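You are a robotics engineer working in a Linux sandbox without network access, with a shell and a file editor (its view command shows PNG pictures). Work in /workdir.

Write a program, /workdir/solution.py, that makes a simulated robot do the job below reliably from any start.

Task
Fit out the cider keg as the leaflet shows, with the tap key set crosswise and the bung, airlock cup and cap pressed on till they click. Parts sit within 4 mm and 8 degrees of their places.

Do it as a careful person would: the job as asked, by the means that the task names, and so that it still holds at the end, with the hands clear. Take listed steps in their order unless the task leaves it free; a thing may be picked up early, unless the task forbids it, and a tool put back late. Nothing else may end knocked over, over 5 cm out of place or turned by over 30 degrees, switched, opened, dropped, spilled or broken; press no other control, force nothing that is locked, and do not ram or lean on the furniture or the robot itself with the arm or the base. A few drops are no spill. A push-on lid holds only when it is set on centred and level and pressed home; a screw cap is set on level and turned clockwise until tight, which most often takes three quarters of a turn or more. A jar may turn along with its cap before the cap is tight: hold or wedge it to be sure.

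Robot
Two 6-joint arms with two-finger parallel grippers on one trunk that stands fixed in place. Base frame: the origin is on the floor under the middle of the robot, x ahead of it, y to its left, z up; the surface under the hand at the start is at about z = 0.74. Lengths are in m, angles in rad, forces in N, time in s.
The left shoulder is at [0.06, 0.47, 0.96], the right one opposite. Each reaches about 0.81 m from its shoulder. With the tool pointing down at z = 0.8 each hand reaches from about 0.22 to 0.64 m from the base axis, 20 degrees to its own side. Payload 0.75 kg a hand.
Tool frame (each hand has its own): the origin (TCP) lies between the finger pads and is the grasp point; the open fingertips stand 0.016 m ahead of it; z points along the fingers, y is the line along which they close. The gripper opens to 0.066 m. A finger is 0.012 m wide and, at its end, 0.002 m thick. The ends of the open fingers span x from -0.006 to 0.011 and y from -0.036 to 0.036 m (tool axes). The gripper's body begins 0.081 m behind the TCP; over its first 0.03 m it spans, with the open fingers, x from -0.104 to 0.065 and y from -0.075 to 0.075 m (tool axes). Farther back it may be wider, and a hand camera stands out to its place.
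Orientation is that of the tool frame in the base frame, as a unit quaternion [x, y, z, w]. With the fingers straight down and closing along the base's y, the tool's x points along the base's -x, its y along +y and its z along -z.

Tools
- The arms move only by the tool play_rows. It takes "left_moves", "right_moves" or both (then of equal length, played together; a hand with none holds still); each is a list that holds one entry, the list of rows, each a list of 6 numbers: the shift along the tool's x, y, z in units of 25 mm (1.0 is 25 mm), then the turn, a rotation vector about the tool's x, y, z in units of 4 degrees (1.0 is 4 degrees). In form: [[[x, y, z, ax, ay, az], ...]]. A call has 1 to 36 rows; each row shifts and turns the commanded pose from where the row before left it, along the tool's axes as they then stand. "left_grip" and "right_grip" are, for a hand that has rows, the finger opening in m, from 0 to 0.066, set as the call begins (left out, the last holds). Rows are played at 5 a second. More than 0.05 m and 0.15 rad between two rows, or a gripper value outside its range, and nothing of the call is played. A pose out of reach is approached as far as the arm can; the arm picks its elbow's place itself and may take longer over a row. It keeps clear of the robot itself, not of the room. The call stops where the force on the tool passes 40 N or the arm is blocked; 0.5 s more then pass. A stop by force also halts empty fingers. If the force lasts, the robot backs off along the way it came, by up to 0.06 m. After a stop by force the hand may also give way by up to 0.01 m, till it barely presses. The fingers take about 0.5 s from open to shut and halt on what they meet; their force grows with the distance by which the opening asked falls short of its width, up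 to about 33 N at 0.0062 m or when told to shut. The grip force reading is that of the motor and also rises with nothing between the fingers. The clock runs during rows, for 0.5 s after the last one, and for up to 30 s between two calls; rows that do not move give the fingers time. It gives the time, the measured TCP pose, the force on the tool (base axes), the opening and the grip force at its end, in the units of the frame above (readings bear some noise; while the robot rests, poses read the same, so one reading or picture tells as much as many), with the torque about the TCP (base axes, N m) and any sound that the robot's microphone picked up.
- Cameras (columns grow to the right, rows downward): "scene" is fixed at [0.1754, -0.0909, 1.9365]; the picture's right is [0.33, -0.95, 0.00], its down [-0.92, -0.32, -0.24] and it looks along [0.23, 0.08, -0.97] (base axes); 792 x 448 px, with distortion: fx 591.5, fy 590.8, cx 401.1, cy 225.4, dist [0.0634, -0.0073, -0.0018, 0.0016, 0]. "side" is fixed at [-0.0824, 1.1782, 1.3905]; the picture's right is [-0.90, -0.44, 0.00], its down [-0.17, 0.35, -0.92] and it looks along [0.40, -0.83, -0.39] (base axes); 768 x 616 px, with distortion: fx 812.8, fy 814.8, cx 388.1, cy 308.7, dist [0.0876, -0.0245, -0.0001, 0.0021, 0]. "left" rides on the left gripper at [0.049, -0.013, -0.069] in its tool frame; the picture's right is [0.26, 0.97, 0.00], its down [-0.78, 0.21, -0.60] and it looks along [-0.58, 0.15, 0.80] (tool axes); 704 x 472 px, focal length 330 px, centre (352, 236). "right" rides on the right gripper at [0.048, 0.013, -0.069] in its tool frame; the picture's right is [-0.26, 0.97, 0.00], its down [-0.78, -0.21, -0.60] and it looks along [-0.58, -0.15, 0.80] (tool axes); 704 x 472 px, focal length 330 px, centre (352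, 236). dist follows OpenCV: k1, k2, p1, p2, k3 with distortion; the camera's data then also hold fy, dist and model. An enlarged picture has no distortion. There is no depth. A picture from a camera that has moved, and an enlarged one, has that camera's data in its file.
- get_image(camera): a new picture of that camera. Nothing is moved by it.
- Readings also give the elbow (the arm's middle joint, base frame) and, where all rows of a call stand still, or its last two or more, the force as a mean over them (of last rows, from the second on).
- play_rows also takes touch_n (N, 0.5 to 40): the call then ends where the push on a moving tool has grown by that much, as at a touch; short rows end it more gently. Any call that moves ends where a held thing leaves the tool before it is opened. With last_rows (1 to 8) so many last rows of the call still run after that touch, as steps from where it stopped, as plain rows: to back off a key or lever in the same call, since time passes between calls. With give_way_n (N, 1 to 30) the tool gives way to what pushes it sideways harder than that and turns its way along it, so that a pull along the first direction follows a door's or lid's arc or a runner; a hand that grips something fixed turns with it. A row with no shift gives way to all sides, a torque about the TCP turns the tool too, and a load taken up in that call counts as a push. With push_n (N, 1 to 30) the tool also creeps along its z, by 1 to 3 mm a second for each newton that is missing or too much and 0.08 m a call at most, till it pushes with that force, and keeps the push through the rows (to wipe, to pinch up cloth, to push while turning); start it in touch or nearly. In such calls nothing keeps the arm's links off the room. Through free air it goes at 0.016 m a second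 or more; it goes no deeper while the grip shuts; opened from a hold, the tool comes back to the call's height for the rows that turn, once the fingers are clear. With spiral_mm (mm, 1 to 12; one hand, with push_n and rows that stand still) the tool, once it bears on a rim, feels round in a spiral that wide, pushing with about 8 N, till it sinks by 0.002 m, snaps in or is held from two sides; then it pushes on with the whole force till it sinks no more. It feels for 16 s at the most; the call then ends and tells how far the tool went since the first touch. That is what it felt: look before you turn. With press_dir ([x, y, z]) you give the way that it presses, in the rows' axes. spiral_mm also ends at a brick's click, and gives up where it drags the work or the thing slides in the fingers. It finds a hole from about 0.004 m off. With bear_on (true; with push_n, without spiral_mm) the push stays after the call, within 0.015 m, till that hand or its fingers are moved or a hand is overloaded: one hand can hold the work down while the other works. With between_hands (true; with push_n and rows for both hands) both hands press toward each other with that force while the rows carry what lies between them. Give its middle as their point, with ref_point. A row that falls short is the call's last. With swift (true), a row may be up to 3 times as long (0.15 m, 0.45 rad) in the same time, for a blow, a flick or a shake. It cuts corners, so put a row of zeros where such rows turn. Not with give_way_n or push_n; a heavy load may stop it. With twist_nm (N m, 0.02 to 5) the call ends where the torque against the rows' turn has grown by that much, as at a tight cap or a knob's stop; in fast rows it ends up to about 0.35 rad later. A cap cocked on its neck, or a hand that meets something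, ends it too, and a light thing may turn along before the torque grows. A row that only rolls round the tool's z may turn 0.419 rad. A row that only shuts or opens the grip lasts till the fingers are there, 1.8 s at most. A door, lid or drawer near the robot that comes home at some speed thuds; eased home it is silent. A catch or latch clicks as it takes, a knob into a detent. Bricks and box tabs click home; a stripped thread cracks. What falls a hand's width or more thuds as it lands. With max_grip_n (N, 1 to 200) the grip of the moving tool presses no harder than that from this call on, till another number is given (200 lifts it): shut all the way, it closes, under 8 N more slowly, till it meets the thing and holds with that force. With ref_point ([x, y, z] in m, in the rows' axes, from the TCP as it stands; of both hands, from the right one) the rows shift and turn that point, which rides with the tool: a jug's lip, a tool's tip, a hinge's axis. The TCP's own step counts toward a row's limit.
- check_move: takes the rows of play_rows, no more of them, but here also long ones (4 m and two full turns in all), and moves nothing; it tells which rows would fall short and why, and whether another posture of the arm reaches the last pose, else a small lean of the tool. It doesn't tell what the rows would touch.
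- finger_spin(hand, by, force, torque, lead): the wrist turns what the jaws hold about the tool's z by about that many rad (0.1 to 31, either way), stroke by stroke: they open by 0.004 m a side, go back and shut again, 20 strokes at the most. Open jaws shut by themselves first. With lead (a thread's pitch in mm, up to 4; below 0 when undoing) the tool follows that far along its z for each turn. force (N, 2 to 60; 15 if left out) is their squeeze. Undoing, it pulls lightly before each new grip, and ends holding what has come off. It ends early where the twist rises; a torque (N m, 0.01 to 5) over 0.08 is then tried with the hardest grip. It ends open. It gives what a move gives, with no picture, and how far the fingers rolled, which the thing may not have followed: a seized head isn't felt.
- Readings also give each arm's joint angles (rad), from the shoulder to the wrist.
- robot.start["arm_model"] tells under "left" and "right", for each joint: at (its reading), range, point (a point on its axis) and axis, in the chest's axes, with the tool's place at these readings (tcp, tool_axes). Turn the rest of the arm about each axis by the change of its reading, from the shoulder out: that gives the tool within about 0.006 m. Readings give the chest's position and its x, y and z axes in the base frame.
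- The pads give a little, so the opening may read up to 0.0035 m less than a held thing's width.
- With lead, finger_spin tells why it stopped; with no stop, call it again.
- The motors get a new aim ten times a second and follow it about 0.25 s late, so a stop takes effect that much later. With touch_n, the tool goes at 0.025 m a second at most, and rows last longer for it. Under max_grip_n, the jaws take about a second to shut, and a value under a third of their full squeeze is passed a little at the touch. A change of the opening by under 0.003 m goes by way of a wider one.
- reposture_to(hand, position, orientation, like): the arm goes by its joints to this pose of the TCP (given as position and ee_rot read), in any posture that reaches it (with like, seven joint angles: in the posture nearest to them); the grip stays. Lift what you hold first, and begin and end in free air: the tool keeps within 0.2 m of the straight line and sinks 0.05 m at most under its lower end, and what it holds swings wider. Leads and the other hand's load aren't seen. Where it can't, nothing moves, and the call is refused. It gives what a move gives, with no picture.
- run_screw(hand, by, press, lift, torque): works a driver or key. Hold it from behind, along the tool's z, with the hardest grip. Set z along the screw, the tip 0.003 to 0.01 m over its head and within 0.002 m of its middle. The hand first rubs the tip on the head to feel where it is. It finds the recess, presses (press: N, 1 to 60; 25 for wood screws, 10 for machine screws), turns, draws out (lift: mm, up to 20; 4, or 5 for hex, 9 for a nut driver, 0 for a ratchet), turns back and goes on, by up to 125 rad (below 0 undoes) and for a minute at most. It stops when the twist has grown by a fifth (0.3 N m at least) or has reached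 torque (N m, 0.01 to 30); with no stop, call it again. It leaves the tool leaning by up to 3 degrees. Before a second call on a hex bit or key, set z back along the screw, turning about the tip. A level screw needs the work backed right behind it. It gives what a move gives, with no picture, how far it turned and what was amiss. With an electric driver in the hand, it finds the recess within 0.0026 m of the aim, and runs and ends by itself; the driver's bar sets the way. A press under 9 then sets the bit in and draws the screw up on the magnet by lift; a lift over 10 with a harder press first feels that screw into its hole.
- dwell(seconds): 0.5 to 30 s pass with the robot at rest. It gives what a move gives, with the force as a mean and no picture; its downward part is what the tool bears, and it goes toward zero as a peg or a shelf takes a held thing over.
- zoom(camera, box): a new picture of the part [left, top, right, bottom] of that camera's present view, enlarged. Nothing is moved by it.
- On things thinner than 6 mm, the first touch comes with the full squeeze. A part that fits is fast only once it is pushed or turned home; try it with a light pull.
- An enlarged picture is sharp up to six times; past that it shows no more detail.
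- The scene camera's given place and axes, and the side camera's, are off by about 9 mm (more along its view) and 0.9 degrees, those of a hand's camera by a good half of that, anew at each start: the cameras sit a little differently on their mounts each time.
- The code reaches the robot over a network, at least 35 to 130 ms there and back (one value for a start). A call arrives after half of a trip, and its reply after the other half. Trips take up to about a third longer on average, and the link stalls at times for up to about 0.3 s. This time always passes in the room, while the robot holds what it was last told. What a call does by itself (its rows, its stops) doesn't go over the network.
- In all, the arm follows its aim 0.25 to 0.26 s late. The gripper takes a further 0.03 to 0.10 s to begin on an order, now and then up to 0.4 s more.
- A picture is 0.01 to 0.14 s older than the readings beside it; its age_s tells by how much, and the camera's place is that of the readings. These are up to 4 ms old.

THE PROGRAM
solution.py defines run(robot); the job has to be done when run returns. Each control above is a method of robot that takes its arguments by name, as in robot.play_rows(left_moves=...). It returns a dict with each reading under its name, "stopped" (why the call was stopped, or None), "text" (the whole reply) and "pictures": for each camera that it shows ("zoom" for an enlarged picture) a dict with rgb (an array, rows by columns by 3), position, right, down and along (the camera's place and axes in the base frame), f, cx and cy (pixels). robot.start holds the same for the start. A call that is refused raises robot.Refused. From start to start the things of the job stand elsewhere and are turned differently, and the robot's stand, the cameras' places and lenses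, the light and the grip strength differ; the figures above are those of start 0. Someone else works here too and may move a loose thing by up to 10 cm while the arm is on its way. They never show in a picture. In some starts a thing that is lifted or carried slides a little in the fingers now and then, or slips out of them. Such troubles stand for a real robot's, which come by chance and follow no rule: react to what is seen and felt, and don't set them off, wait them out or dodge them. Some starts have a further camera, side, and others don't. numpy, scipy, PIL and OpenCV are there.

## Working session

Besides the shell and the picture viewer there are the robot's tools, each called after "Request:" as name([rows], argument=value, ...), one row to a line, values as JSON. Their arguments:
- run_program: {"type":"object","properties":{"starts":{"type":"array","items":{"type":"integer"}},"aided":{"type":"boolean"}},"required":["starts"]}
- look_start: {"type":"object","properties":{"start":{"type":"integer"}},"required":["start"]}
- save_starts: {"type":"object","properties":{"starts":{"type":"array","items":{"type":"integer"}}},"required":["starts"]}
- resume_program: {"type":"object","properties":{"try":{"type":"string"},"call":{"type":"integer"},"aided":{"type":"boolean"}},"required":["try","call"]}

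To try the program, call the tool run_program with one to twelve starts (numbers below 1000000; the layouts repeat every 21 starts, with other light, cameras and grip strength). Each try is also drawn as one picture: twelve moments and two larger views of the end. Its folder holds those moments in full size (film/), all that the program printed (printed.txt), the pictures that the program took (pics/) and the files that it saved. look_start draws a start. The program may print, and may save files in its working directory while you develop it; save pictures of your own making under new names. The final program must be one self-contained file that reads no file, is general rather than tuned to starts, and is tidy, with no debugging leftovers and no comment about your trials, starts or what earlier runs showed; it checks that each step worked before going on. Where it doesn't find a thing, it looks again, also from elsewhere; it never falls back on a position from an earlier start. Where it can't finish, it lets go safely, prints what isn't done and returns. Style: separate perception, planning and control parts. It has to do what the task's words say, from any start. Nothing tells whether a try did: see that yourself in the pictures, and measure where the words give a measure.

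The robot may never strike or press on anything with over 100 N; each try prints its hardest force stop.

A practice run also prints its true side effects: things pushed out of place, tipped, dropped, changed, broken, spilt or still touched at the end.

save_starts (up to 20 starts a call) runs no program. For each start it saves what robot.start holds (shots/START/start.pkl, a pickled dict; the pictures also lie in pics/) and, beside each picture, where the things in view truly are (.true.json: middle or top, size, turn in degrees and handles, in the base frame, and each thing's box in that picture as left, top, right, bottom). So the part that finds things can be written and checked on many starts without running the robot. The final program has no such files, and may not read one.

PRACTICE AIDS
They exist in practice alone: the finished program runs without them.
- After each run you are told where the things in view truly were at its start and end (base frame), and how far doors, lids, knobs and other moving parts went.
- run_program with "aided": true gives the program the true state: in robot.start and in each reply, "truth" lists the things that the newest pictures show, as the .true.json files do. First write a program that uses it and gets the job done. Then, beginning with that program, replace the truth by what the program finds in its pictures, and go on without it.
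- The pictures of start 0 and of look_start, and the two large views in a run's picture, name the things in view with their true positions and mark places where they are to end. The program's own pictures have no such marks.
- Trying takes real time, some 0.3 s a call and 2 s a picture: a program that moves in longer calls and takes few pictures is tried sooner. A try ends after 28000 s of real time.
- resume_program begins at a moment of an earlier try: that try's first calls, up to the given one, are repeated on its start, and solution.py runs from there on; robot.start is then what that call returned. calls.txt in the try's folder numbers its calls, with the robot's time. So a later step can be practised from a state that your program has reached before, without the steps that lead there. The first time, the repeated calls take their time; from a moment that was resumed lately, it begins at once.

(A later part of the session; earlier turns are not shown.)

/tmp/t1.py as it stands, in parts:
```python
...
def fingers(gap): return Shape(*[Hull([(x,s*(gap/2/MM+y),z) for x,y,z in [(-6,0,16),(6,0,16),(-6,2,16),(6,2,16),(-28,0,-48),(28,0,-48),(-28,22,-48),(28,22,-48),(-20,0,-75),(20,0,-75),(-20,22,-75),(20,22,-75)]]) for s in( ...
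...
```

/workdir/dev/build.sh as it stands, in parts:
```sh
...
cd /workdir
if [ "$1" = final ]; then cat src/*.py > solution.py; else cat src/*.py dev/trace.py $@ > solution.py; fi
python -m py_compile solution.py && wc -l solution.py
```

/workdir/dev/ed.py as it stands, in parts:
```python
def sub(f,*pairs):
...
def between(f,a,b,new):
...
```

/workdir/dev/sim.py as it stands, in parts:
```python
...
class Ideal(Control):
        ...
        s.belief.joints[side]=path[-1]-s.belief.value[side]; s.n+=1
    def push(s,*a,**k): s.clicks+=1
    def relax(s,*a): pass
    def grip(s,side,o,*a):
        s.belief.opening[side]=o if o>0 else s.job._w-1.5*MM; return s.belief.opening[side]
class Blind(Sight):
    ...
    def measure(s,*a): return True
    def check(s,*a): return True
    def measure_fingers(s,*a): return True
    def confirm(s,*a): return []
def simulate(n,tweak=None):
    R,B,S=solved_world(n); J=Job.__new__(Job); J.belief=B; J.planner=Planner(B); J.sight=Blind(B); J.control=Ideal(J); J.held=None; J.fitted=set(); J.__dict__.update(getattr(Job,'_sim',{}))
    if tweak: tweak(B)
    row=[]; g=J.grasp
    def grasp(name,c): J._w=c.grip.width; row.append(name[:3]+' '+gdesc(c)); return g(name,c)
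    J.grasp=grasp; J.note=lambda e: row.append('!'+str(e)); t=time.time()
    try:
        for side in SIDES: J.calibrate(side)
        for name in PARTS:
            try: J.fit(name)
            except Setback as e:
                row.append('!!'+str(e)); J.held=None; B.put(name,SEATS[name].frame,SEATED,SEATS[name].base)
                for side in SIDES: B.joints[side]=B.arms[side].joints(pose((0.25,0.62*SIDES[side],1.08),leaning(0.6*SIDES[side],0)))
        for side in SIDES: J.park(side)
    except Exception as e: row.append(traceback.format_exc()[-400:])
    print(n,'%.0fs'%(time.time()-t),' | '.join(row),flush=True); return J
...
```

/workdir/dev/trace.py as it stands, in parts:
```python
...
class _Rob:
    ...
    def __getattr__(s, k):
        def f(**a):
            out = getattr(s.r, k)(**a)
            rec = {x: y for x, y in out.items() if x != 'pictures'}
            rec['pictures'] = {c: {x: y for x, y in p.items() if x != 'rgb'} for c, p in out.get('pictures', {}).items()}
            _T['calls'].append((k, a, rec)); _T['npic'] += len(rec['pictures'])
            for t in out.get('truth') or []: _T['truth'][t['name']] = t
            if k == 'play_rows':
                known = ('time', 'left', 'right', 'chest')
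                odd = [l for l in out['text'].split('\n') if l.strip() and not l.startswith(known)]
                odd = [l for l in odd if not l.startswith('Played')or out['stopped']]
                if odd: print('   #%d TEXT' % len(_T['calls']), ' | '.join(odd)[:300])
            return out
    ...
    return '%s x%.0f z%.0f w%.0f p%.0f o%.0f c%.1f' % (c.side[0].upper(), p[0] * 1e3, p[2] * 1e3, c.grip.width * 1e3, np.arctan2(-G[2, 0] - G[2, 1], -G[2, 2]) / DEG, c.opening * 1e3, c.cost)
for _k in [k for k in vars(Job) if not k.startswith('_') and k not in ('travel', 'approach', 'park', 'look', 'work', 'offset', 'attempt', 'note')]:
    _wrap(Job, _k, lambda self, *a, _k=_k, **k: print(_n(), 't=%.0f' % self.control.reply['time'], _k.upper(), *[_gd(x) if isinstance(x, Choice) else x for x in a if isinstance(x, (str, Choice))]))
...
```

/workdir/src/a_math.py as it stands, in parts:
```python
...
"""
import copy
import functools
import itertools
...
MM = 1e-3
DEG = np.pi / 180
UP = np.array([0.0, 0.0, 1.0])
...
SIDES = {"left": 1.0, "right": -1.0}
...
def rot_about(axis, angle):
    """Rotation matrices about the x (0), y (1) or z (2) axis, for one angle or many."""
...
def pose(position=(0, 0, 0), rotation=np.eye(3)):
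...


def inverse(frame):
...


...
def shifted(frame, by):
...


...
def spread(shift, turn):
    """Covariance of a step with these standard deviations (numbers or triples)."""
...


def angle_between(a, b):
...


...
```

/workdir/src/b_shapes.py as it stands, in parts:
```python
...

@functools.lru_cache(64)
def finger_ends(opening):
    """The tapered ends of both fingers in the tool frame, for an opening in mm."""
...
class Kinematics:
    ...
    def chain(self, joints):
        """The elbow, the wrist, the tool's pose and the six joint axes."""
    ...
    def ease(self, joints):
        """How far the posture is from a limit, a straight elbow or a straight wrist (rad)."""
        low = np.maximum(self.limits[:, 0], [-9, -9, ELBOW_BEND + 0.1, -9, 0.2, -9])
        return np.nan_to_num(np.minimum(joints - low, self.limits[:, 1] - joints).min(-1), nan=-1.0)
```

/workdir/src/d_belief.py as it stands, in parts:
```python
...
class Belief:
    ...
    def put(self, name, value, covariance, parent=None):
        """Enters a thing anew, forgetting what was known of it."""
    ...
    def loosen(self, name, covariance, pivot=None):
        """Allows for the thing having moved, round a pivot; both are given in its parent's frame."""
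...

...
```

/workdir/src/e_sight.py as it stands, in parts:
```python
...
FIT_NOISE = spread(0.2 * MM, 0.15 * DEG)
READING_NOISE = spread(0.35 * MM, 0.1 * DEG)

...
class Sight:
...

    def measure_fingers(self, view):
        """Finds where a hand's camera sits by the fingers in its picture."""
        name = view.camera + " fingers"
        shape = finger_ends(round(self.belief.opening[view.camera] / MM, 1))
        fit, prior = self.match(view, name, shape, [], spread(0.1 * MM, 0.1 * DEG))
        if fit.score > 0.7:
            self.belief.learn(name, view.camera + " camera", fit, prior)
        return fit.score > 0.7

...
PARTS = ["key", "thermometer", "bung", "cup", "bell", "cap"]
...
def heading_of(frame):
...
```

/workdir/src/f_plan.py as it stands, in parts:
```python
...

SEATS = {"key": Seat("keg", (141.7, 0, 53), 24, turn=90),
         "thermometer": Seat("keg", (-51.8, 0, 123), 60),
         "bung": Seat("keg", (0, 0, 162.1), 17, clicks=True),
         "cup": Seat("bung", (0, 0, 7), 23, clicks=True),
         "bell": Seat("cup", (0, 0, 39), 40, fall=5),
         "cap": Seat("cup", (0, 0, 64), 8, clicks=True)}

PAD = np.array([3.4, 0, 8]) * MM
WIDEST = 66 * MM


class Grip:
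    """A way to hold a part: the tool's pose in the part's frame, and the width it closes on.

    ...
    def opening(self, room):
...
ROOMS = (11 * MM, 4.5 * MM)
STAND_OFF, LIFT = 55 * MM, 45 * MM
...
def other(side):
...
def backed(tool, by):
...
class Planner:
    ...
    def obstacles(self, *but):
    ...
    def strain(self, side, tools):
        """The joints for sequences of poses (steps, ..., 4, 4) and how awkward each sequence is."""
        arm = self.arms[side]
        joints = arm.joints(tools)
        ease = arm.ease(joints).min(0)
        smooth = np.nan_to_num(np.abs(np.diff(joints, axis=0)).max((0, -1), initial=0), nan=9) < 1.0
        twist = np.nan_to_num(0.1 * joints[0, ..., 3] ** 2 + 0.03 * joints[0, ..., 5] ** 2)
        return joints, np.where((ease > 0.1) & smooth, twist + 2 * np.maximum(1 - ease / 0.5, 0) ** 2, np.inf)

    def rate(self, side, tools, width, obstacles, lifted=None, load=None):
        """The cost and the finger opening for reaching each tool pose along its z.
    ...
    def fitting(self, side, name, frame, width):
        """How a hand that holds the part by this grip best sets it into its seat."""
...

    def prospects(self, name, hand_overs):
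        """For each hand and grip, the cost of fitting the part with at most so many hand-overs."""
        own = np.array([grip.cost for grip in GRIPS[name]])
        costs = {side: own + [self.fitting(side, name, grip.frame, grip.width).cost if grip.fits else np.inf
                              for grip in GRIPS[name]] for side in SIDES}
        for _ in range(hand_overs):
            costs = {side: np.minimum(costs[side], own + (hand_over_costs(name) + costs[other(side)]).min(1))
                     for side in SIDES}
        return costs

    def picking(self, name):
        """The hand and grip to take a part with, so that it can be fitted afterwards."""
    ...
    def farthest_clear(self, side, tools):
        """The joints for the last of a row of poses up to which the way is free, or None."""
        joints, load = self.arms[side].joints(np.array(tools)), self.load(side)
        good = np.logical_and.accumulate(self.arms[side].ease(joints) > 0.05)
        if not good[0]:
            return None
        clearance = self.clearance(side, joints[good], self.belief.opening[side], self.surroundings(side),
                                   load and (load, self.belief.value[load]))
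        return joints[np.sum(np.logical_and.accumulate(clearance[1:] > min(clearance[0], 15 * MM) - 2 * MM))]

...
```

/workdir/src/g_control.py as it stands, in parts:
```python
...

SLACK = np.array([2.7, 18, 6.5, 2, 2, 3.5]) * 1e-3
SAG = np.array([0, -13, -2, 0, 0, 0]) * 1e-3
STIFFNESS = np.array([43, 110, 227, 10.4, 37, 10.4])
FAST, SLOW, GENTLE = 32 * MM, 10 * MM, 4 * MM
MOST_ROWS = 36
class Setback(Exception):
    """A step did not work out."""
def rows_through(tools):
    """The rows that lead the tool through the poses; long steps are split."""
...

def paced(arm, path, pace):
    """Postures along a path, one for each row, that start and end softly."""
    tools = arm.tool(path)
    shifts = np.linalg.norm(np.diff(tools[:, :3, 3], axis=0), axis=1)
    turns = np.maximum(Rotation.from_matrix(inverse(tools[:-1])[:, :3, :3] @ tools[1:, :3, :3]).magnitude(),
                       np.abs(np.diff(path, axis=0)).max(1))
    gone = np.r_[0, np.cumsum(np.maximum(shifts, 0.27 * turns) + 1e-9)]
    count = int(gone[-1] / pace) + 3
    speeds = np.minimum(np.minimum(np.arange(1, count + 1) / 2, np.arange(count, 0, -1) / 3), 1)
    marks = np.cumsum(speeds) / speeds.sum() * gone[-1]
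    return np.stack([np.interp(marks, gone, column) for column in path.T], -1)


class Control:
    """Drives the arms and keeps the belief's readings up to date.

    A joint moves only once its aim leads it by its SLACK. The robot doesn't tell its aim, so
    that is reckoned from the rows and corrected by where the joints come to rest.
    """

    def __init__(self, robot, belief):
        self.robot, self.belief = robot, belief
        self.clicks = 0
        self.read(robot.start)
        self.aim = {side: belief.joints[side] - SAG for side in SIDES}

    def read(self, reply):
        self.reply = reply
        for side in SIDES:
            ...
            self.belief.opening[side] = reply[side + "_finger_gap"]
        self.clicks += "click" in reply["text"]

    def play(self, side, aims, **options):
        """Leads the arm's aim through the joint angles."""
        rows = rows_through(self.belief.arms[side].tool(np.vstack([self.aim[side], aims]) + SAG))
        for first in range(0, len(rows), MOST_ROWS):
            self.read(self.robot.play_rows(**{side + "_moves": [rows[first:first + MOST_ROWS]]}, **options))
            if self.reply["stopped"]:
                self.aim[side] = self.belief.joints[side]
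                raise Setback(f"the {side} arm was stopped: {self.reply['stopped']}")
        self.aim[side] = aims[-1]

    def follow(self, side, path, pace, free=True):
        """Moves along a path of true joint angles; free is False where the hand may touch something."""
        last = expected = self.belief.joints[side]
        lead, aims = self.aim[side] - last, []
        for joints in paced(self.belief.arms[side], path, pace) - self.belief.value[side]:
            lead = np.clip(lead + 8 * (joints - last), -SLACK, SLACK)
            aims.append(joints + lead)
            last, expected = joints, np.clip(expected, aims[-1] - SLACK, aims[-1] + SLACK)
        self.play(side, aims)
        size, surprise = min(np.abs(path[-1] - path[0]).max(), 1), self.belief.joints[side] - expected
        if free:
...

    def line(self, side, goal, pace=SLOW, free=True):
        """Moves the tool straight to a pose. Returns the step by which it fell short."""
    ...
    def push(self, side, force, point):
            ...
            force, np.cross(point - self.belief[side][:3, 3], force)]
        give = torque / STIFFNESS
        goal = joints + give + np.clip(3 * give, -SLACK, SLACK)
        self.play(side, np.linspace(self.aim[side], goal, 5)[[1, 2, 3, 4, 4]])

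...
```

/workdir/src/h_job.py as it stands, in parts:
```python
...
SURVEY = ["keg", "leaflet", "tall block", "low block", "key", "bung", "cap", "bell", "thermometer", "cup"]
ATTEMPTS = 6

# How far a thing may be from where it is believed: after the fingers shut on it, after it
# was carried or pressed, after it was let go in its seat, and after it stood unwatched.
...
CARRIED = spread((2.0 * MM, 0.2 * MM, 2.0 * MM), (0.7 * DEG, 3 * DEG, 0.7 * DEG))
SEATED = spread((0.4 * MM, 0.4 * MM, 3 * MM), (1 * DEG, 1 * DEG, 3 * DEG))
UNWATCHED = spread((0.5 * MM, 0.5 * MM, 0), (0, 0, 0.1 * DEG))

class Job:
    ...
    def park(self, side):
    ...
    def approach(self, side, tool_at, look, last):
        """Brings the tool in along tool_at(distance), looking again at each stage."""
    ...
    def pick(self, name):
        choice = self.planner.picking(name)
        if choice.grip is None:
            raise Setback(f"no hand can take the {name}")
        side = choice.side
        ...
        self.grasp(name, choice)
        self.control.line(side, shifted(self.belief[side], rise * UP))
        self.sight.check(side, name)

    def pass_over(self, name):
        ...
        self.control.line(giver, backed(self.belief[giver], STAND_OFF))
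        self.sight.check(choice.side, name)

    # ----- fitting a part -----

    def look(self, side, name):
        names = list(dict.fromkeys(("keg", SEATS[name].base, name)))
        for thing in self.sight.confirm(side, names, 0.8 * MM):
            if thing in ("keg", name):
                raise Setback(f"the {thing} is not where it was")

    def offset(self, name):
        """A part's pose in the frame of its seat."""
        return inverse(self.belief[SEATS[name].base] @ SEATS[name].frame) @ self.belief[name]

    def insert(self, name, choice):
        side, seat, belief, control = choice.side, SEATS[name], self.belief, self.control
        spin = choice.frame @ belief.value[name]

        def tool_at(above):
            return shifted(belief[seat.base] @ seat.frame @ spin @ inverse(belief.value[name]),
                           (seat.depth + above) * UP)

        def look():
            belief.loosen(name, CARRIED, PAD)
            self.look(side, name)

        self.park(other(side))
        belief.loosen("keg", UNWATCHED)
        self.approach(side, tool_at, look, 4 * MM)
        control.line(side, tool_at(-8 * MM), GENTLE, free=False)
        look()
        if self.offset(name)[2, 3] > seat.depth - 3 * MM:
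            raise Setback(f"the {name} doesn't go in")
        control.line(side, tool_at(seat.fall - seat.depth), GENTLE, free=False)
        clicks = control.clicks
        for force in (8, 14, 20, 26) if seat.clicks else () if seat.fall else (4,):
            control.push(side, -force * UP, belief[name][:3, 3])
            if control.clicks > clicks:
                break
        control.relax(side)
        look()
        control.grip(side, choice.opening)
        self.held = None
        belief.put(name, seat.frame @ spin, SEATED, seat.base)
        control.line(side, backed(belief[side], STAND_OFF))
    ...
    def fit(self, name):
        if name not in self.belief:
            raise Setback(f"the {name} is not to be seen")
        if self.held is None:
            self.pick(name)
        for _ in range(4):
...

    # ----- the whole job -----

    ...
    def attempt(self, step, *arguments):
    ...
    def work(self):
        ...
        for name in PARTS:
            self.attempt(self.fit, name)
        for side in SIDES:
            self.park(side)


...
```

```bash
cd /workdir; cat > /tmp/e.py <<'E'
exec(open('/workdir/dev/ed.py').read())
between('g_control.py','SLACK = np.array','FAST, SLOW','''# Each joint's friction and the droop under the arm's weight (rad): a fixed part, and parts
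# for each metre that the hand lies out from the shoulder and from the elbow.
SLACK = np.array([[3, 5, 6, 3.3, 3.5, 3], [0, 32, 0, 0, 0, 0], [0, 0, 6, 0, 0, 0]]) * 1e-3
DROOP = np.array([[0, -2.4, 1, 0, 0, 0], [0, 57, 0, 0, 0, 0], [0, 0, 14, 0, 0, 0]]) * 1e-3
STIFFNESS = np.array([75, 190, 400, 18, 65, 18])
''')
sub('g_control.py',
('''def paced(arm''','''def levers(arm, joints):
    elbow, wrist, tool, _ = arm.chain(joints)
    hand = wrist + 0.06 * tool[..., :3, 2]
    lengths = [np.linalg.norm((hand - pivot)[..., :2], axis=-1) for pivot in (arm.shoulder, elbow)]
    return np.stack([np.ones_like(lengths[0]), *lengths], -1)


def paced(arm'''),
('''    that is reckoned from the rows and corrected by where the joints come to rest.
''','''    that is reckoned from the rows and corrected by where the joints come to rest.
    clicks counts the catches that were heard to take, less those that came loose again.
'''),
('''        self.aim = {side: belief.joints[side] - SAG for side in SIDES}''','''        self.aim = dict(belief.joints)'''),
('''        self.clicks += "click" in reply["text"]
''','''        heard = str(reply.get("heard"))
        self.clicks += heard.count("snap") + heard.count("click") - heard.count("pop")

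    def force(self, side):
        return np.linalg.norm(self.reply[side + "_contact_force"])
'''),
('''        rows = rows_through(self.belief.arms[side].tool(np.vstack([self.aim[side], aims]) + SAG))
''','''        arm, joints = self.belief.arms[side], np.vstack([self.aim[side], aims])
        rows = rows_through(arm.tool(joints - levers(arm, joints) @ DROOP))
'''),
('''                self.aim[side] = self.belief.joints[side]
                raise''','''                self.aim[side] = self.belief.joints[side] + levers(arm, self.belief.joints[side]) @ DROOP
                raise'''),
('''        last = expected = self.belief.joints[side]
        lead, aims = self.aim[side] - last, []
        for joints in paced(self.belief.arms[side], path, pace) - self.belief.value[side]:
            lead = np.clip(lead + 8 * (joints - last), -SLACK, SLACK)
            aims.append(joints + lead)
            last, expected = joints, np.clip(expected, aims[-1] - SLACK, aims[-1] + SLACK)
''','''        arm = self.belief.arms[side]
        last = expected = self.belief.joints[side]
        lead, aims, postures = self.aim[side] - last, [], paced(arm, path, pace) - self.belief.value[side]
        for joints, slack in zip(postures, levers(arm, postures) @ SLACK):
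            lead = np.clip(lead + 8 * (joints - last), -slack, slack)
            aims.append(joints + lead)
            last, expected = joints, np.clip(expected, aims[-1] - slack, aims[-1] + slack)
'''),
('''        give = torque / STIFFNESS
        goal = joints + give + np.clip(3 * give, -SLACK, SLACK)
''','''        give, slack = torque / STIFFNESS, levers(arm, joints) @ SLACK
        goal = joints + give + np.clip(3 * give, -slack, slack)
'''))
sub('f_plan.py',
('(141.7, 0, 53)','(141.7, 0, 52)'),('(0, 0, 162.1)','(0, 0, 162.7)'),
('np.logical_and.accumulate(self.arms[side].ease(joints) > 0.05)','np.logical_and.accumulate(self.arms[side].ease(joints) > 0.1)'),
('ELBOW_BEND + 0.1','ELBOW_BEND + 0.1') if 0 else ('(ease > 0.1) & smooth','(ease > 0.1) & smooth'))
sub('b_shapes.py',('ELBOW_BEND + 0.1, -9, 0.2','ELBOW_BEND + 0.25, -9, 0.2'))
between('h_job.py','    def look(self, side, name)','    # ----- the whole job','''    def look(self, side, name):
        """Measures the keg, the part's seat and the part, allowing for a slide in the fingers."""
        names = list(dict.fromkeys(("keg", SEATS[name].base, name)))
        unseen = self.sight.confirm(side, names, 0.8 * MM)
        if "keg" in unseen or name in unseen and not self.sight.find_in_hand(name):
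            raise Setback(f"the {'keg' if 'keg' in unseen else name} is not where it was")

    def offset(self, name):
        """A part's pose in the frame of its seat."""
        return inverse(self.belief[SEATS[name].base] @ SEATS[name].frame) @ self.belief[name]

    def entered(self, name):
        offset = self.offset(name)
        return (-6 * MM < offset[2, 3] < SEATS[name].depth - 2.5 * MM and np.hypot(*offset[:2, 3]) < 6 * MM
                and angle_between(offset[:3, 2], UP) < 12 * DEG)

    def clicked(self, name):
        """Whether the part, and every one before it, was heard to click home."""
        return self.control.clicks >= sum(SEATS[part].clicks for part in PARTS[:PARTS.index(name) + 1])

    def at_home(self, name):
        if name not in self.belief or self.belief.parent[name] != SEATS[name].base or not self.entered(name):
            return False
        if SEATS[name].clicks:
            return self.clicked(name)
        offset = self.offset(name)
        turned = name == "key" and abs(np.sin(heading_of(offset))) > np.sin(5 * DEG)
        return np.linalg.norm(offset[:3, 3]) < 3.3 * MM and not turned

    def insert(self, name, choice):
        side, seat, belief, control = choice.side, SEATS[name], self.belief, self.control
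        spin = choice.frame @ belief.value[name]

        def tool_at(above):
            return shifted(belief[seat.base] @ seat.frame @ spin @ inverse(belief.value[name]),
                           (seat.depth + above) * UP)

        def look():
            belief.loosen(name, CARRIED, PAD)
            self.look(side, name)

        self.park(other(side))
        belief.loosen("keg", UNWATCHED)
        self.approach(side, tool_at, look, 4 * MM)
        control.line(side, tool_at(-min(8 * MM, 0.7 * seat.depth)), GENTLE, free=False)
        look()
        if not (self.entered(name) or seat.clicks and self.clicked(name)):
            raise Setback(f"the {name} doesn't go in")
        with contextlib.suppress(Setback):
            if not (seat.clicks and self.clicked(name)):
                control.line(side, tool_at(seat.fall - seat.depth), GENTLE, free=False)
        self.press(name)

    def press(self, name):
        """Presses a part that is in its seat home, lets it go and sees how it sits."""
        side, seat, belief, control = self.held.side, SEATS[name], self.belief, self.control
        with contextlib.suppress(Setback):
            for force in PRESSES if seat.clicks else () if seat.fall else PRESSES[:1]:
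                if seat.clicks and self.clicked(name) or control.force(side) > HARDEST_PRESS:
                    break
                control.push(side, -force * UP, belief[name][:3, 3])
            control.relax(side)
        control.grip(side, self.planner.parting(side, name, self.held.grip))
        self.held, latched = None, seat.clicks and self.clicked(name)
        belief.put(name, seat.frame @ pose(rotation=rot_about(2, heading_of(self.offset(name)))),
                   LATCHED if latched else SEATED, seat.base)
        control.line(side, backed(belief[side], STAND_OFF))
        if not latched:
            self.look(side, name)

    def fit(self, name):
        if self.at_home(name):
            return
        if self.held is None:
            self.pick(name)
        if SEATS[name].clicks and self.entered(name):
            self.press(name)
        else:
            self.insert(name, self.ready_grip(name))
        if not self.at_home(name):
            raise Setback(f"the {name} doesn't sit right")

    def ready_grip(self, name):
        """Passes the part between the hands till one of them can fit it."""
        for _ in range(4):
            side, grip = self.held.side, self.held.grip
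            choice = self.planner.fitting(side, name, inverse(self.belief.value[name]), grip.width)
            if grip.fits and np.isfinite(choice.cost):
                return choice
            self.pass_over(name)
        raise Setback(f"no hand can fit the {name}")

''')
sub('h_job.py',
('''UNWATCHED =''','''LATCHED = spread((0.3 * MM, 0.3 * MM, 0.7 * MM), (0.5 * DEG, 0.5 * DEG, 3 * DEG))
UNWATCHED ='''),
('ATTEMPTS = 6\n','ATTEMPTS = 6\nPRESSES, HARDEST_PRESS = (6, 10, 14, 18, 22, 26), 33\n'),
('''        choice = self.planner.picking(name)
        if choice''','''        if name not in self.belief:
            raise Setback(f"the {name} is not to be seen")
        choice = self.planner.picking(name)
        if choice'''),
('''        self.control.line(side, shifted(self.belief[side], rise * UP))
        self.sight.check(side, name)
''','''        if not (SEATS[name].clicks and self.entered(name)):
            self.control.line(side, shifted(self.belief[side], rise * UP))
            self.sight.find_in_hand(name)
'''),
('''        self.sight.check(choice.side, name)
''','''        self.sight.find_in_hand(name)
'''),
('''            self.attempt(self.fit, name)
''','''            self.attempt(self.fit, name)
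            self.fitted.add(name)
'''))
sub('a_math.py',('import copy\n','import contextlib\nimport copy\n'))
sub('e_sight.py',
('''    def measure_fingers(self''','''    def find_in_hand(self, name):
        """Measures a held part, searching wider if it has slid in the fingers. False if it isn't seen."""
        side = self.belief.parent[name]
        if side not in SIDES:
            return False
        view, covariance = self.view(side), self.belief.covariance.copy()
        for share in (0, 1, 4):
            self.belief.loosen(name, share * SLID, PAD)
            if self.measure(view, name):
                return True
        self.belief.covariance = covariance
        return False

    def measure_fingers(self'''),
('READING_NOISE =','SLID = spread((3 * MM, 0.2 * MM, 3 * MM), (1 * DEG, 5 * DEG, 1 * DEG))\nREADING_NOISE ='))
sub('f_plan.py',('''PAD = np.array([3.4, 0, 8]) * MM
WIDEST = 66 * MM

''',''),
('''    def prospects(self''','''    def parting(self, side, name, grip):
        """The finger opening for letting a part go and drawing back."""
        tool = self.belief[side]
        return self.rate(side, tool[None], grip.width, self.obstacles(name))[1][0] or grip.opening(ROOMS[1])

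    def prospects(self'''))
sub('b_shapes.py',('''@functools.lru_cache(64)
def finger_ends''','''PAD = np.array([3.4, 0, 8]) * MM
WIDEST = 66 * MM


@functools.lru_cache(64)
def finger_ends'''))
sub('dev/trace.py',("'work', 'offset', 'attempt', 'note')","'work', 'offset', 'attempt', 'note', 'entered', 'clicked', 'at_home', 'ready_grip')"),
("odd = [l for l in odd if not l.startswith('Played')or out['stopped']]","odd = [l for l in odd if not l.startswith(('Played', 'stops so far'))]"))
sub('dev/sim.py',("    def relax(s,*a): pass\n","    def relax(s,*a): pass\n    def force(s,*a): return 0\n"),("    def confirm(s,*a): return []\n","    def confirm(s,*a): return []\n    def find_in_hand(s,*a): return True\n"),
("J.held=None; B.put(name,","J.held=None; J.control.clicks+=SEATS[name].clicks; B.put(name,"),
("    def push(s,*a,**k): s.clicks+=1","    def push(s,*a,**k): s.clicks+=SEATS[s.job._n].clicks"),("J._w=c.grip.width;","J._w=c.grip.width; J._n=name;"))
E
python /tmp/e.py && grep -n -B3 -A3 "^class Grip" src/f_plan.py | head -12 && python dev/sim.py "[0,3,7,2]" && dev/build.sh
```

```text
20-         "cap": Seat("cup", (0, 0, 64), 8, clicks=True)}
21-
22-
23:class Grip:
24-    """A way to hold a part: the tool's pose in the part's frame, and the width it closes on.
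25-
26-    pitch is the angle from the part's downward axis to the fingers; above zero the hand's
0 5s key L x0 z40 w44 p15 o66 c1.1 | the L x0 z25 w6 p155 o28 c9.0 | the R x0 z70 w40 p60 o62 c1.9 | bun L x0 z30 w36 p30 o58 c0.5 | cup R x0 z58 w36 p50 o58 c0.8 | bel R x0 z41 w22 p60 o44 c1.5 | cap R x0 z17 w42 p50 o64 c1.1
3 3s key L x0 z40 w44 p15 o66 c1.1 | the L x0 z25 w6 p-135 o28 c8.2 | the R x0 z70 w40 p30 o62 c0.1 | bun L x0 z30 w36 p30 o58 c0.5 | cup R x0 z58 w36 p30 o58 c0.6 | bel R x0 z41 w22 p30 o44 c0.7 | cap R x0 z17 w42 p30 o64 c0.7
7 4s key L x0 z40 w44 p15 o66 c1.1 | the L x0 z25 w6 p-155 o28 c7.2 | the R x0 z70 w40 p30 o62 c0.1 | bun L x0 z30 w36 p30 o58 c0.5 | cup L x0 z58 w36 p30 o58 c0.2 | bel L x0 z41 w22 p40 o44 c0.9 | cap R x0 z17 w42 p30 o64 c0.7
2 3s key L x-15 z40 w12 p40 o34 c3.8 | the L x0 z25 w6 p180 o28 c7.2 | the R x0 z70 w40 p30 o62 c0.1 | bun R x0 z30 w36 p40 o58 c1.1 | cup R x0 z58 w36 p30 o58 c0.3 | bel R x0 z41 w22 p30 o44 c0.7 | cap R x0 z17 w42 p30 o64 c0.7
1828 solution.py
```

Request:
run_program(starts=[0,3,7,2])

```text
start 0: the program ran to its end; ended at 466 s after 327 calls; force stops 0; side effects: none; picture: runs/017_start0/film.png
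truly, at the start (base frame, m): oak keg middle [0.424, 0.105, 0.831], turned -160.0 degrees; tap key middle [0.545, 0.334, 0.811], turned -112.0 degrees; dial thermometer middle [0.291, 0.416, 0.778], turned -178.0 degrees; airlock bell middle [0.446, -0.281, 0.763], turned 42.0 degrees; bored bung middle [0.403, 0.336, 0.755], turned -109.0 degrees; airlock cup middle [0.323, -0.269, 0.779], turned -42.0 degrees; airlock cap middle [0.434, -0.351, 0.753], turned -129.0 degrees; low fitting block middle [0.54, -0.2, 0.754], turned -90.0 degrees; tall fitting block middle [0.557, 0.364, 0.776], turned -112.0 degrees
truly, at the end (base frame, m): oak keg middle [0.424, 0.105, 0.831], turned -160.0 degrees; tap key middle [0.316, 0.065, 0.815], turned -70.0 degrees; dial thermometer middle [0.498, 0.132, 0.901], turned -24.0 degrees; airlock bell middle [0.446, -0.281, 0.763], turned 42.0 degrees; bored bung middle [0.449, 0.115, 0.918], turned 176.0 degrees; airlock cup middle [0.449, 0.115, 0.951], turned -117.0 degrees; airlock cap middle [0.434, -0.351, 0.753], turned -129.0 degrees; tall fitting block middle [0.557, 0.365, 0.776], turned -113.0 degrees; low fitting block middle [0.54, -0.2, 0.754], turned -90.0 degrees
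#172 SETBACK the cup doesn't sit right
#202 SETBACK the cup doesn't sit right
#235 SETBACK the cup doesn't sit right
#265 SETBACK the cup doesn't sit right
#296 SETBACK the cup doesn't sit right
#327 SETBACK the cup doesn't sit right
#327 tempt(self.fit, name)
    ~~~~~~~~~~~~^^^^^^^^^^^^^^^^
  File "solution.py", line 1733, in attempt
    raise Setback("it failed")
<run_path>.Setback: it failed

real 562 s cpu 25 s calls 327 pics 125

start 3: the program ran to its end; ended at 468 s after 336 calls; force stops 0; side effects: none; picture: runs/017_start3/film.png
truly, at the start (base frame, m): oak keg middle [0.382, 0.025, 0.831], turned 103.0 degrees; tap key middle [0.579, 0.273, 0.811], turned -97.0 degrees; dial thermometer middle [0.605, 0.214, 0.778], turned -75.0 degrees; airlock bell middle [0.555, -0.126, 0.763], turned 78.0 degrees; bored bung middle [0.397, 0.309, 0.755], turned -70.0 degrees; airlock cup middle [0.554, -0.074, 0.779], turned -13.0 degrees; airlock cap middle [0.54, -0.419, 0.753], turned 30.0 degrees; low fitting block middle [0.54, -0.25, 0.754], turned -90.0 degrees; tall fitting block middle [0.583, 0.306, 0.776], turned -97.0 degrees
truly, at the end (base frame, m): oak keg middle [0.382, 0.025, 0.831], turned 103.0 degrees; tap key middle [0.356, 0.137, 0.815], turned -167.0 degrees; dial thermometer middle [0.399, -0.053, 0.901], turned 80.0 degrees; airlock bell middle [0.555, -0.126, 0.763], turned 78.0 degrees; bored bung middle [0.387, -0.001, 0.918], turned -29.0 degrees; airlock cup middle [0.387, -0.001, 0.951], turned -23.0 degrees; airlock cap middle [0.54, -0.419, 0.753], turned 30.0 degrees; low fitting block middle [0.54, -0.25, 0.754], turned -90.0 degrees; tall fitting block middle [0.583, 0.305, 0.776], turned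 -97.0 degrees
#179 SETBACK the cup doesn't sit right
#209 SETBACK the cup doesn't sit right
#242 SETBACK the cup doesn't sit right
#273 SETBACK the cup doesn't sit right
#304 SETBACK the cup doesn't sit right
#336 SETBACK the cup doesn't sit right
#336 tempt(self.fit, name)
    ~~~~~~~~~~~~^^^^^^^^^^^^^^^^
  File "solution.py", line 1733, in attempt
    raise Setback("it failed")
<run_path>.Setback: it failed

real 561 s cpu 25 s calls 336 pics 128

start 7: the program ran to its end; ended at 469 s after 334 calls; force stops 0; side effects: none; picture: runs/017_start7/film.png
truly, at the start (base frame, m): oak keg middle [0.351, 0.017, 0.831], turned 99.0 degrees; tap key middle [0.604, 0.274, 0.811], turned -95.0 degrees; dial thermometer middle [0.624, 0.468, 0.778], turned -15.0 degrees; airlock bell middle [0.567, 0.201, 0.763], turned -171.0 degrees; bored bung middle [0.312, 0.233, 0.755], turned -143.0 degrees; airlock cup middle [0.512, 0.127, 0.779], turned 22.0 degrees; airlock cap middle [0.444, -0.27, 0.753], turned -114.0 degrees; low fitting block middle [0.54, -0.15, 0.754], turned -90.0 degrees; tall fitting block middle [0.607, 0.307, 0.776], turned -95.0 degrees; leaflet middle [0.729, -0.138, 0.873], turned -90.0 degrees
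truly, at the end (base frame, m): oak keg middle [0.351, 0.017, 0.831], turned 99.0 degrees; tap key middle [0.334, 0.131, 0.815], turned -172.0 degrees; dial thermometer middle [0.363, -0.062, 0.901], turned 143.0 degrees; airlock bell middle [0.567, 0.201, 0.763], turned -171.0 degrees; bored bung middle [0.355, -0.01, 0.918], turned -72.0 degrees; airlock cup middle [0.355, -0.01, 0.951], turned 48.0 degrees; airlock cap middle [0.444, -0.27, 0.753], turned -114.0 degrees; low fitting block middle [0.54, -0.15, 0.754], turned -90.0 degrees; leaflet middle [0.729, -0.138, 0.873], turned -90.0 degrees
#174 SETBACK the cup doesn't sit right
#206 SETBACK the cup doesn't sit right
#238 SETBACK the cup doesn't sit right
#270 SETBACK the cup doesn't sit right
#303 SETBACK the cup doesn't sit right
#334 SETBACK the cup doesn't sit right
#334 tempt(self.fit, name)
    ~~~~~~~~~~~~^^^^^^^^^^^^^^^^
  File "solution.py", line 1733, in attempt
    raise Setback("it failed")
<run_path>.Setback: it failed

real 573 s cpu 25 s calls 334 pics 125

start 2: the program ran to its end; ended at 461 s after 334 calls; force stops 0; side effects: none; picture: runs/017_start2/film.png
truly, at the start (base frame, m): oak keg middle [0.47, -0.101, 0.831], turned 52.0 degrees; tap key middle [0.638, 0.147, 0.811], turned -64.0 degrees; dial thermometer middle [0.476, 0.417, 0.778], turned -38.0 degrees; airlock bell middle [0.456, -0.295, 0.763], turned -92.0 degrees; bored bung middle [0.427, 0.088, 0.755], turned -91.0 degrees; airlock cup middle [0.588, -0.422, 0.779], turned 28.0 degrees; airlock cap middle [0.379, -0.354, 0.753], turned 96.0 degrees; low fitting block middle [0.54, -0.3, 0.754], turned -90.0 degrees
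truly, at the end (base frame, m): oak keg middle [0.47, -0.101, 0.831], turned 52.0 degrees; tap key middle [0.54, -0.01, 0.815], turned -37.0 degrees; dial thermometer middle [0.421, -0.163, 0.901], turned -109.0 degrees; airlock bell middle [0.456, -0.295, 0.763], turned -92.0 degrees; bored bung middle [0.453, -0.123, 0.918], turned -64.0 degrees; airlock cup middle [0.453, -0.123, 0.951], turned 10.0 degrees; airlock cap middle [0.379, -0.354, 0.753], turned 96.0 degrees; low fitting block middle [0.54, -0.3, 0.754], turned -90.0 degrees; tall fitting block middle [0.623, 0.177, 0.776], turned -64.0 degrees
#175 SETBACK the cup doesn't sit right
#206 SETBACK the cup doesn't sit right
#238 SETBACK the cup doesn't sit right
#271 SETBACK the cup doesn't sit right
#304 SETBACK the cup doesn't sit right
#334 SETBACK the cup doesn't sit right
#334 tempt(self.fit, name)
    ~~~~~~~~~~~~^^^^^^^^^^^^^^^^
  File "solution.py", line 1733, in attempt
    raise Setback("it failed")
<run_path>.Setback: it failed

real 559 s cpu 25 s calls 334 pics 127
```

```bash
cd /workdir; awk '/FIT bung/{f=1} f' runs/017_start3/log.txt | grep -v "see l/keg\|see r/keg" | head -84 | cut -c1-170
```

```text
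#113 t=182 FIT bung
#113 t=182 PICK bung
   #114 move r 565mm short[-0.4 -1.6 1.5][0.1 0.0 -0.1] F[5.0 -2.7 2.5]
#114 t=188 GRASP bung L x0 z30 w36 p30 o58 c0.5
   #115 grip l 58 -> 58.5 F0
   #116 move l 362mm short[1.3 -2.1 1.2][-0.3 -0.1 -0.1] F[0.8 0.3 3.6]
   #117 see l/bung 0.92 n124 d[-0.9 -0.9 1.8][-0.1 -0.2 7.5] sd[1.3 1.2 3.6]
   #118 move l 53mm short[-2.6 -0.5 0.1][0.2 0.1 0.2] F[3.1 1.6 4.0]
   #119 see l/bung 0.91 n124 d[-0.2 -0.7 -0.8][0.2 -0.1 -2.3] sd[0.6 0.7 0.9]
   #120 move l 36mm short[-0.7 -0.4 -0.4][0.1 0.2 -0.3] F[-5.4 1.8 4.3]
   #121 see l/bung 0.89 n118 d[0.0 -0.3 -0.1][0.1 -0.0 -0.3] sd[0.5 0.5 0.6]
   #122 move l 20mm short[0.2 -0.3 0.9][-0.1 -0.3 -0.2] F[-6.5 2.7 3.7]
   #123 grip l 0 -> 34.7 F33
   #124 move l 45mm short[-2.0 -0.2 1.4][-0.2 -0.1 0.3] F[-1.1 -0.2 -6.2]
   #125 see l/bung 0.75 n99 d[0.1 1.7 -0.4][-0.0 0.0 0.0] sd[0.9 1.6 1.1]
#125 t=204 INSERT bung o58 c0.3
   #126 move l 395mm short[2.0 0.4 2.1][-0.5 0.1 0.0] F[-6.2 8.7 -5.3]
   #127 see l/bung 0.77 n99 d[-0.1 0.2 -0.1][0.2 -0.0 0.0] sd[1.4 2.1 2.0]
      bung in seat: [-0.1 2.6 125.3] tilt [-0.6 0.2]
   #128 move l 53mm short[-0.7 -1.1 -6.7][0.5 0.2 -0.2] F[3.9 -6.0 4.2]
   #129 see l/bung 0.75 n99 d[0.0 0.0 -0.0][0.1 -0.0 0.0] sd[1.5 2.1 2.0]
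      bung in seat: [-0.5 -1.0 79.8] tilt [0.6 0.1]
   #130 move l 43mm short[1.1 0.8 -0.9][-0.1 -0.4 0.1] F[1.5 -1.9 4.0]
   #131 see l/bung 0.76 n99 d[-0.2 0.1 0.1][-0.0 0.1 0.0] sd[1.4 2.1 2.0]
      bung in seat: [-1.5 1.5 38.8] tilt [-0.1 -0.5]
   #132 move l 18mm short[-1.1 -1.4 1.4][-0.1 0.0 -0.1] F[2.3 -2.7 3.3]
   #133 move l 2mm short[0.7 0.2 1.0][0.1 -0.2 -0.1] F[-4.8 9.0 0.3]
   #134 move l 11mm short[-0.5 0.6 -3.3][0.3 0.5 0.4] F[-1.1 1.1 10.6]
   #135 see l/bung 0.77 n89 d[-0.1 0.2 0.0][0.2 0.1 0.0] sd[1.4 2.1 2.0]
      bung in seat: [-1.9 -0.1 13.4] tilt [0.3 0.5]
   #136 move l 14mm short[-1.8 1.9 -11.7][1.1 0.9 0.1] F[-2.1 3.1 13.4]
#136 t=220 PRESS bung
   #137 push l [-0.0 -0.0 -6.0] moved[-0.9 1.0 -10.1][1.0 0.7 -0.1] F[-0.1 0.9 6.0] lead[0.0 23.3 12.8 -3.4 8.2 2.0]
   #138 TEXT heard: snap
   #138 push l [-0.0 -0.0 -10.0] moved[-0.7 1.7 -2.1][0.5 0.2 0.0] F[-2.5 1.2 14.6] lead[0.0 50.4 15.6 -1.2 11.9 -2.0]
   #139 push l relax moved[0.4 -0.1 0.2][-0.0 -0.2 -0.0] F[2.9 -3.7 5.1] lead[0.0 0.0 0.0 2.0 2.0 0.0]
   #140 grip l 58 -> 58.5 F0
   #141 move l 55mm short[-1.2 0.0 -2.8][0.6 0.2 -0.1] F[6.9 -10.3 -0.6]
#141 t=227 FIT cup
#141 t=227 PICK cup
   #142 move l 619mm short[0.1 -0.8 -0.0][0.0 0.0 0.4] F[6.1 4.8 3.0]
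#142 t=233 GRASP cup R x0 z58 w36 p30 o58 c0.5
   #143 grip r 58 -> 57.5 F0
   #144 move r 591mm short[1.8 0.2 -0.4][-0.0 -0.3 -0.5] F[-10.1 -5.9 0.4]
   #145 see r/cup 0.64 n177 d[-0.7 1.4 0.3][0.3 0.1 -3.1] sd[1.2 1.3 3.7]
   #146 move r 56mm short[-2.2 0.0 -0.2][0.2 -0.1 0.3] F[-11.4 -7.6 0.9]
   #147 see r/cup 0.65 n179 d[-0.2 0.2 -0.4][0.0 0.0 1.4] sd[0.6 0.7 0.9]
   #148 move r 35mm short[0.5 1.2 2.7][0.4 0.1 0.1] F[-11.3 -7.0 2.4]
   #149 see r/cup 0.61 n181 d[-0.3 0.2 0.1][-0.1 0.0 0.0] sd[0.5 0.6 0.6]
   #150 move r 19mm short[0.1 1.1 0.2][-0.2 0.1 0.2] F[-11.4 -7.8 1.7]
   #151 move r 1mm short[-0.6 -0.3 0.3][0.1 -0.3 -0.5] F[-12.9 -8.8 1.0]
   #152 grip r 0 -> 34.7 F33
   #153 move r 45mm short[-1.5 -0.5 -2.4][-0.1 0.3 0.1] F[3.9 2.5 -3.9]
   #154 see r/cup 0.57 n173 d[1.5 0.4 -0.2][-0.1 -1.2 -0.0] sd[1.8 2.6 1.0]
#154 t=249 INSERT cup o58 c0.1
   #155 move r 313mm short[-1.3 0.4 -0.5][-0.2 -0.1 0.2] F[-1.2 -0.9 -6.6]
   #156 see r/bung 0.00 n0 d[0.0 0.0 0.0][0.0 0.0 0.0] sd[1.0 1.0 1.1]
   #156 see r/cup 0.53 n173 d[-0.0 -0.0 -0.0][-0.1 -0.0 -0.0] sd[2.3 3.0 2.0]
   #157 see s/keg 0.91 n96 d[-0.3 0.3 0.2][0.0 0.0 -0.0] sd[0.9 0.8 1.0]
   #157 see s/bung 0.58 n21 d[0.2 -0.3 0.1][0.1 0.1 0.0] sd[0.7 0.7 1.2]
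   #157 see s/cup 0.00 n0 d[0.0 0.0 0.0][0.0 0.0 0.0] sd[0.9 0.9 1.2]
      cup in seat: [0.1 -0.1 134.6] tilt [0.0 -0.0]
   #158 move r 57mm short[1.3 0.3 -0.6][-0.3 0.2 0.2] F[8.8 12.0 4.1]
   #159 see r/bung 0.00 n0 d[0.0 0.0 0.0][0.0 0.0 0.0] sd[0.6 0.6 1.0]
   #159 see r/cup 0.54 n173 d[-0.1 -0.0 -0.0][-0.0 0.0 -0.0] sd[2.3 3.0 2.0]
   #160 see s/keg 0.90 n99 d[-0.1 0.2 0.4][-0.0 0.0 0.0] sd[0.6 0.6 0.9]
   #160 see s/bung 0.00 n0 d[0.0 0.0 0.0][0.0 0.0 0.0] sd[0.5 0.5 1.1]
   #160 see s/cup 0.00 n0 d[0.0 0.0 0.0][0.0 0.0 0.0] sd[0.8 0.7 1.0]
      cup in seat: [-1.9 2.4 78.9] tilt [-0.2 -0.1]
   #161 move r 36mm short[0.8 -0.5 1.4][0.2 -0.1 -0.0] F[0.5 2.3 4.6]
   #162 see r/bung 0.64 n41 d[0.3 0.7 -0.2][-0.2 0.1 -0.0] sd[0.6 0.6 0.9]
   #162 see r/cup 0.60 n174 d[0.1 0.1 0.0][0.1 -0.1 -0.0] sd[2.3 3.0 2.0]
      cup in seat: [-1.4 1.2 42.2] tilt [-0.1 -0.1]
   #163 move r 15mm short[-0.5 1.2 0.0][0.4 0.1 -0.0] F[1.4 2.3 4.2]
   #164 move r 1mm short[0.4 0.0 2.1][0.1 -0.2 -0.1] F[0.5 1.7 3.9]
   #165 move r 2mm short[-0.8 -0.7 -3.7][-0.0 0.1 0.0] F[-3.9 -6.8 -3.2]
   #166 move r 4mm short[1.9 -0.8 3.6][-0.0 -0.3 0.1] F[6.2 9.8 4.8]
   #167 move r 9mm short[-1.9 -0.3 -5.8][-0.8 0.8 -0.1] F[2.6 5.6 7.5]
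   #168 see r/bung 0.55 n69 d[0.1 0.0 0.5][0.0 0.1 -0.0] sd[0.5 0.5 0.7]
   #168 see r/cup 0.60 n166 d[-1.8 -2.0 0.2][-2.1 1.8 0.0] sd[2.3 3.0 2.0]
      cup in seat: [-1.1 -0.3 20.1] tilt [1.9 0.3]
   #169 move r 20mm short[-0.9 0.9 -2.7][-0.3 0.3 0.0] F[8.1 11.7 1.7]
#169 t=267 PRESS cup
   #170 TEXT heard: snap, pop
```

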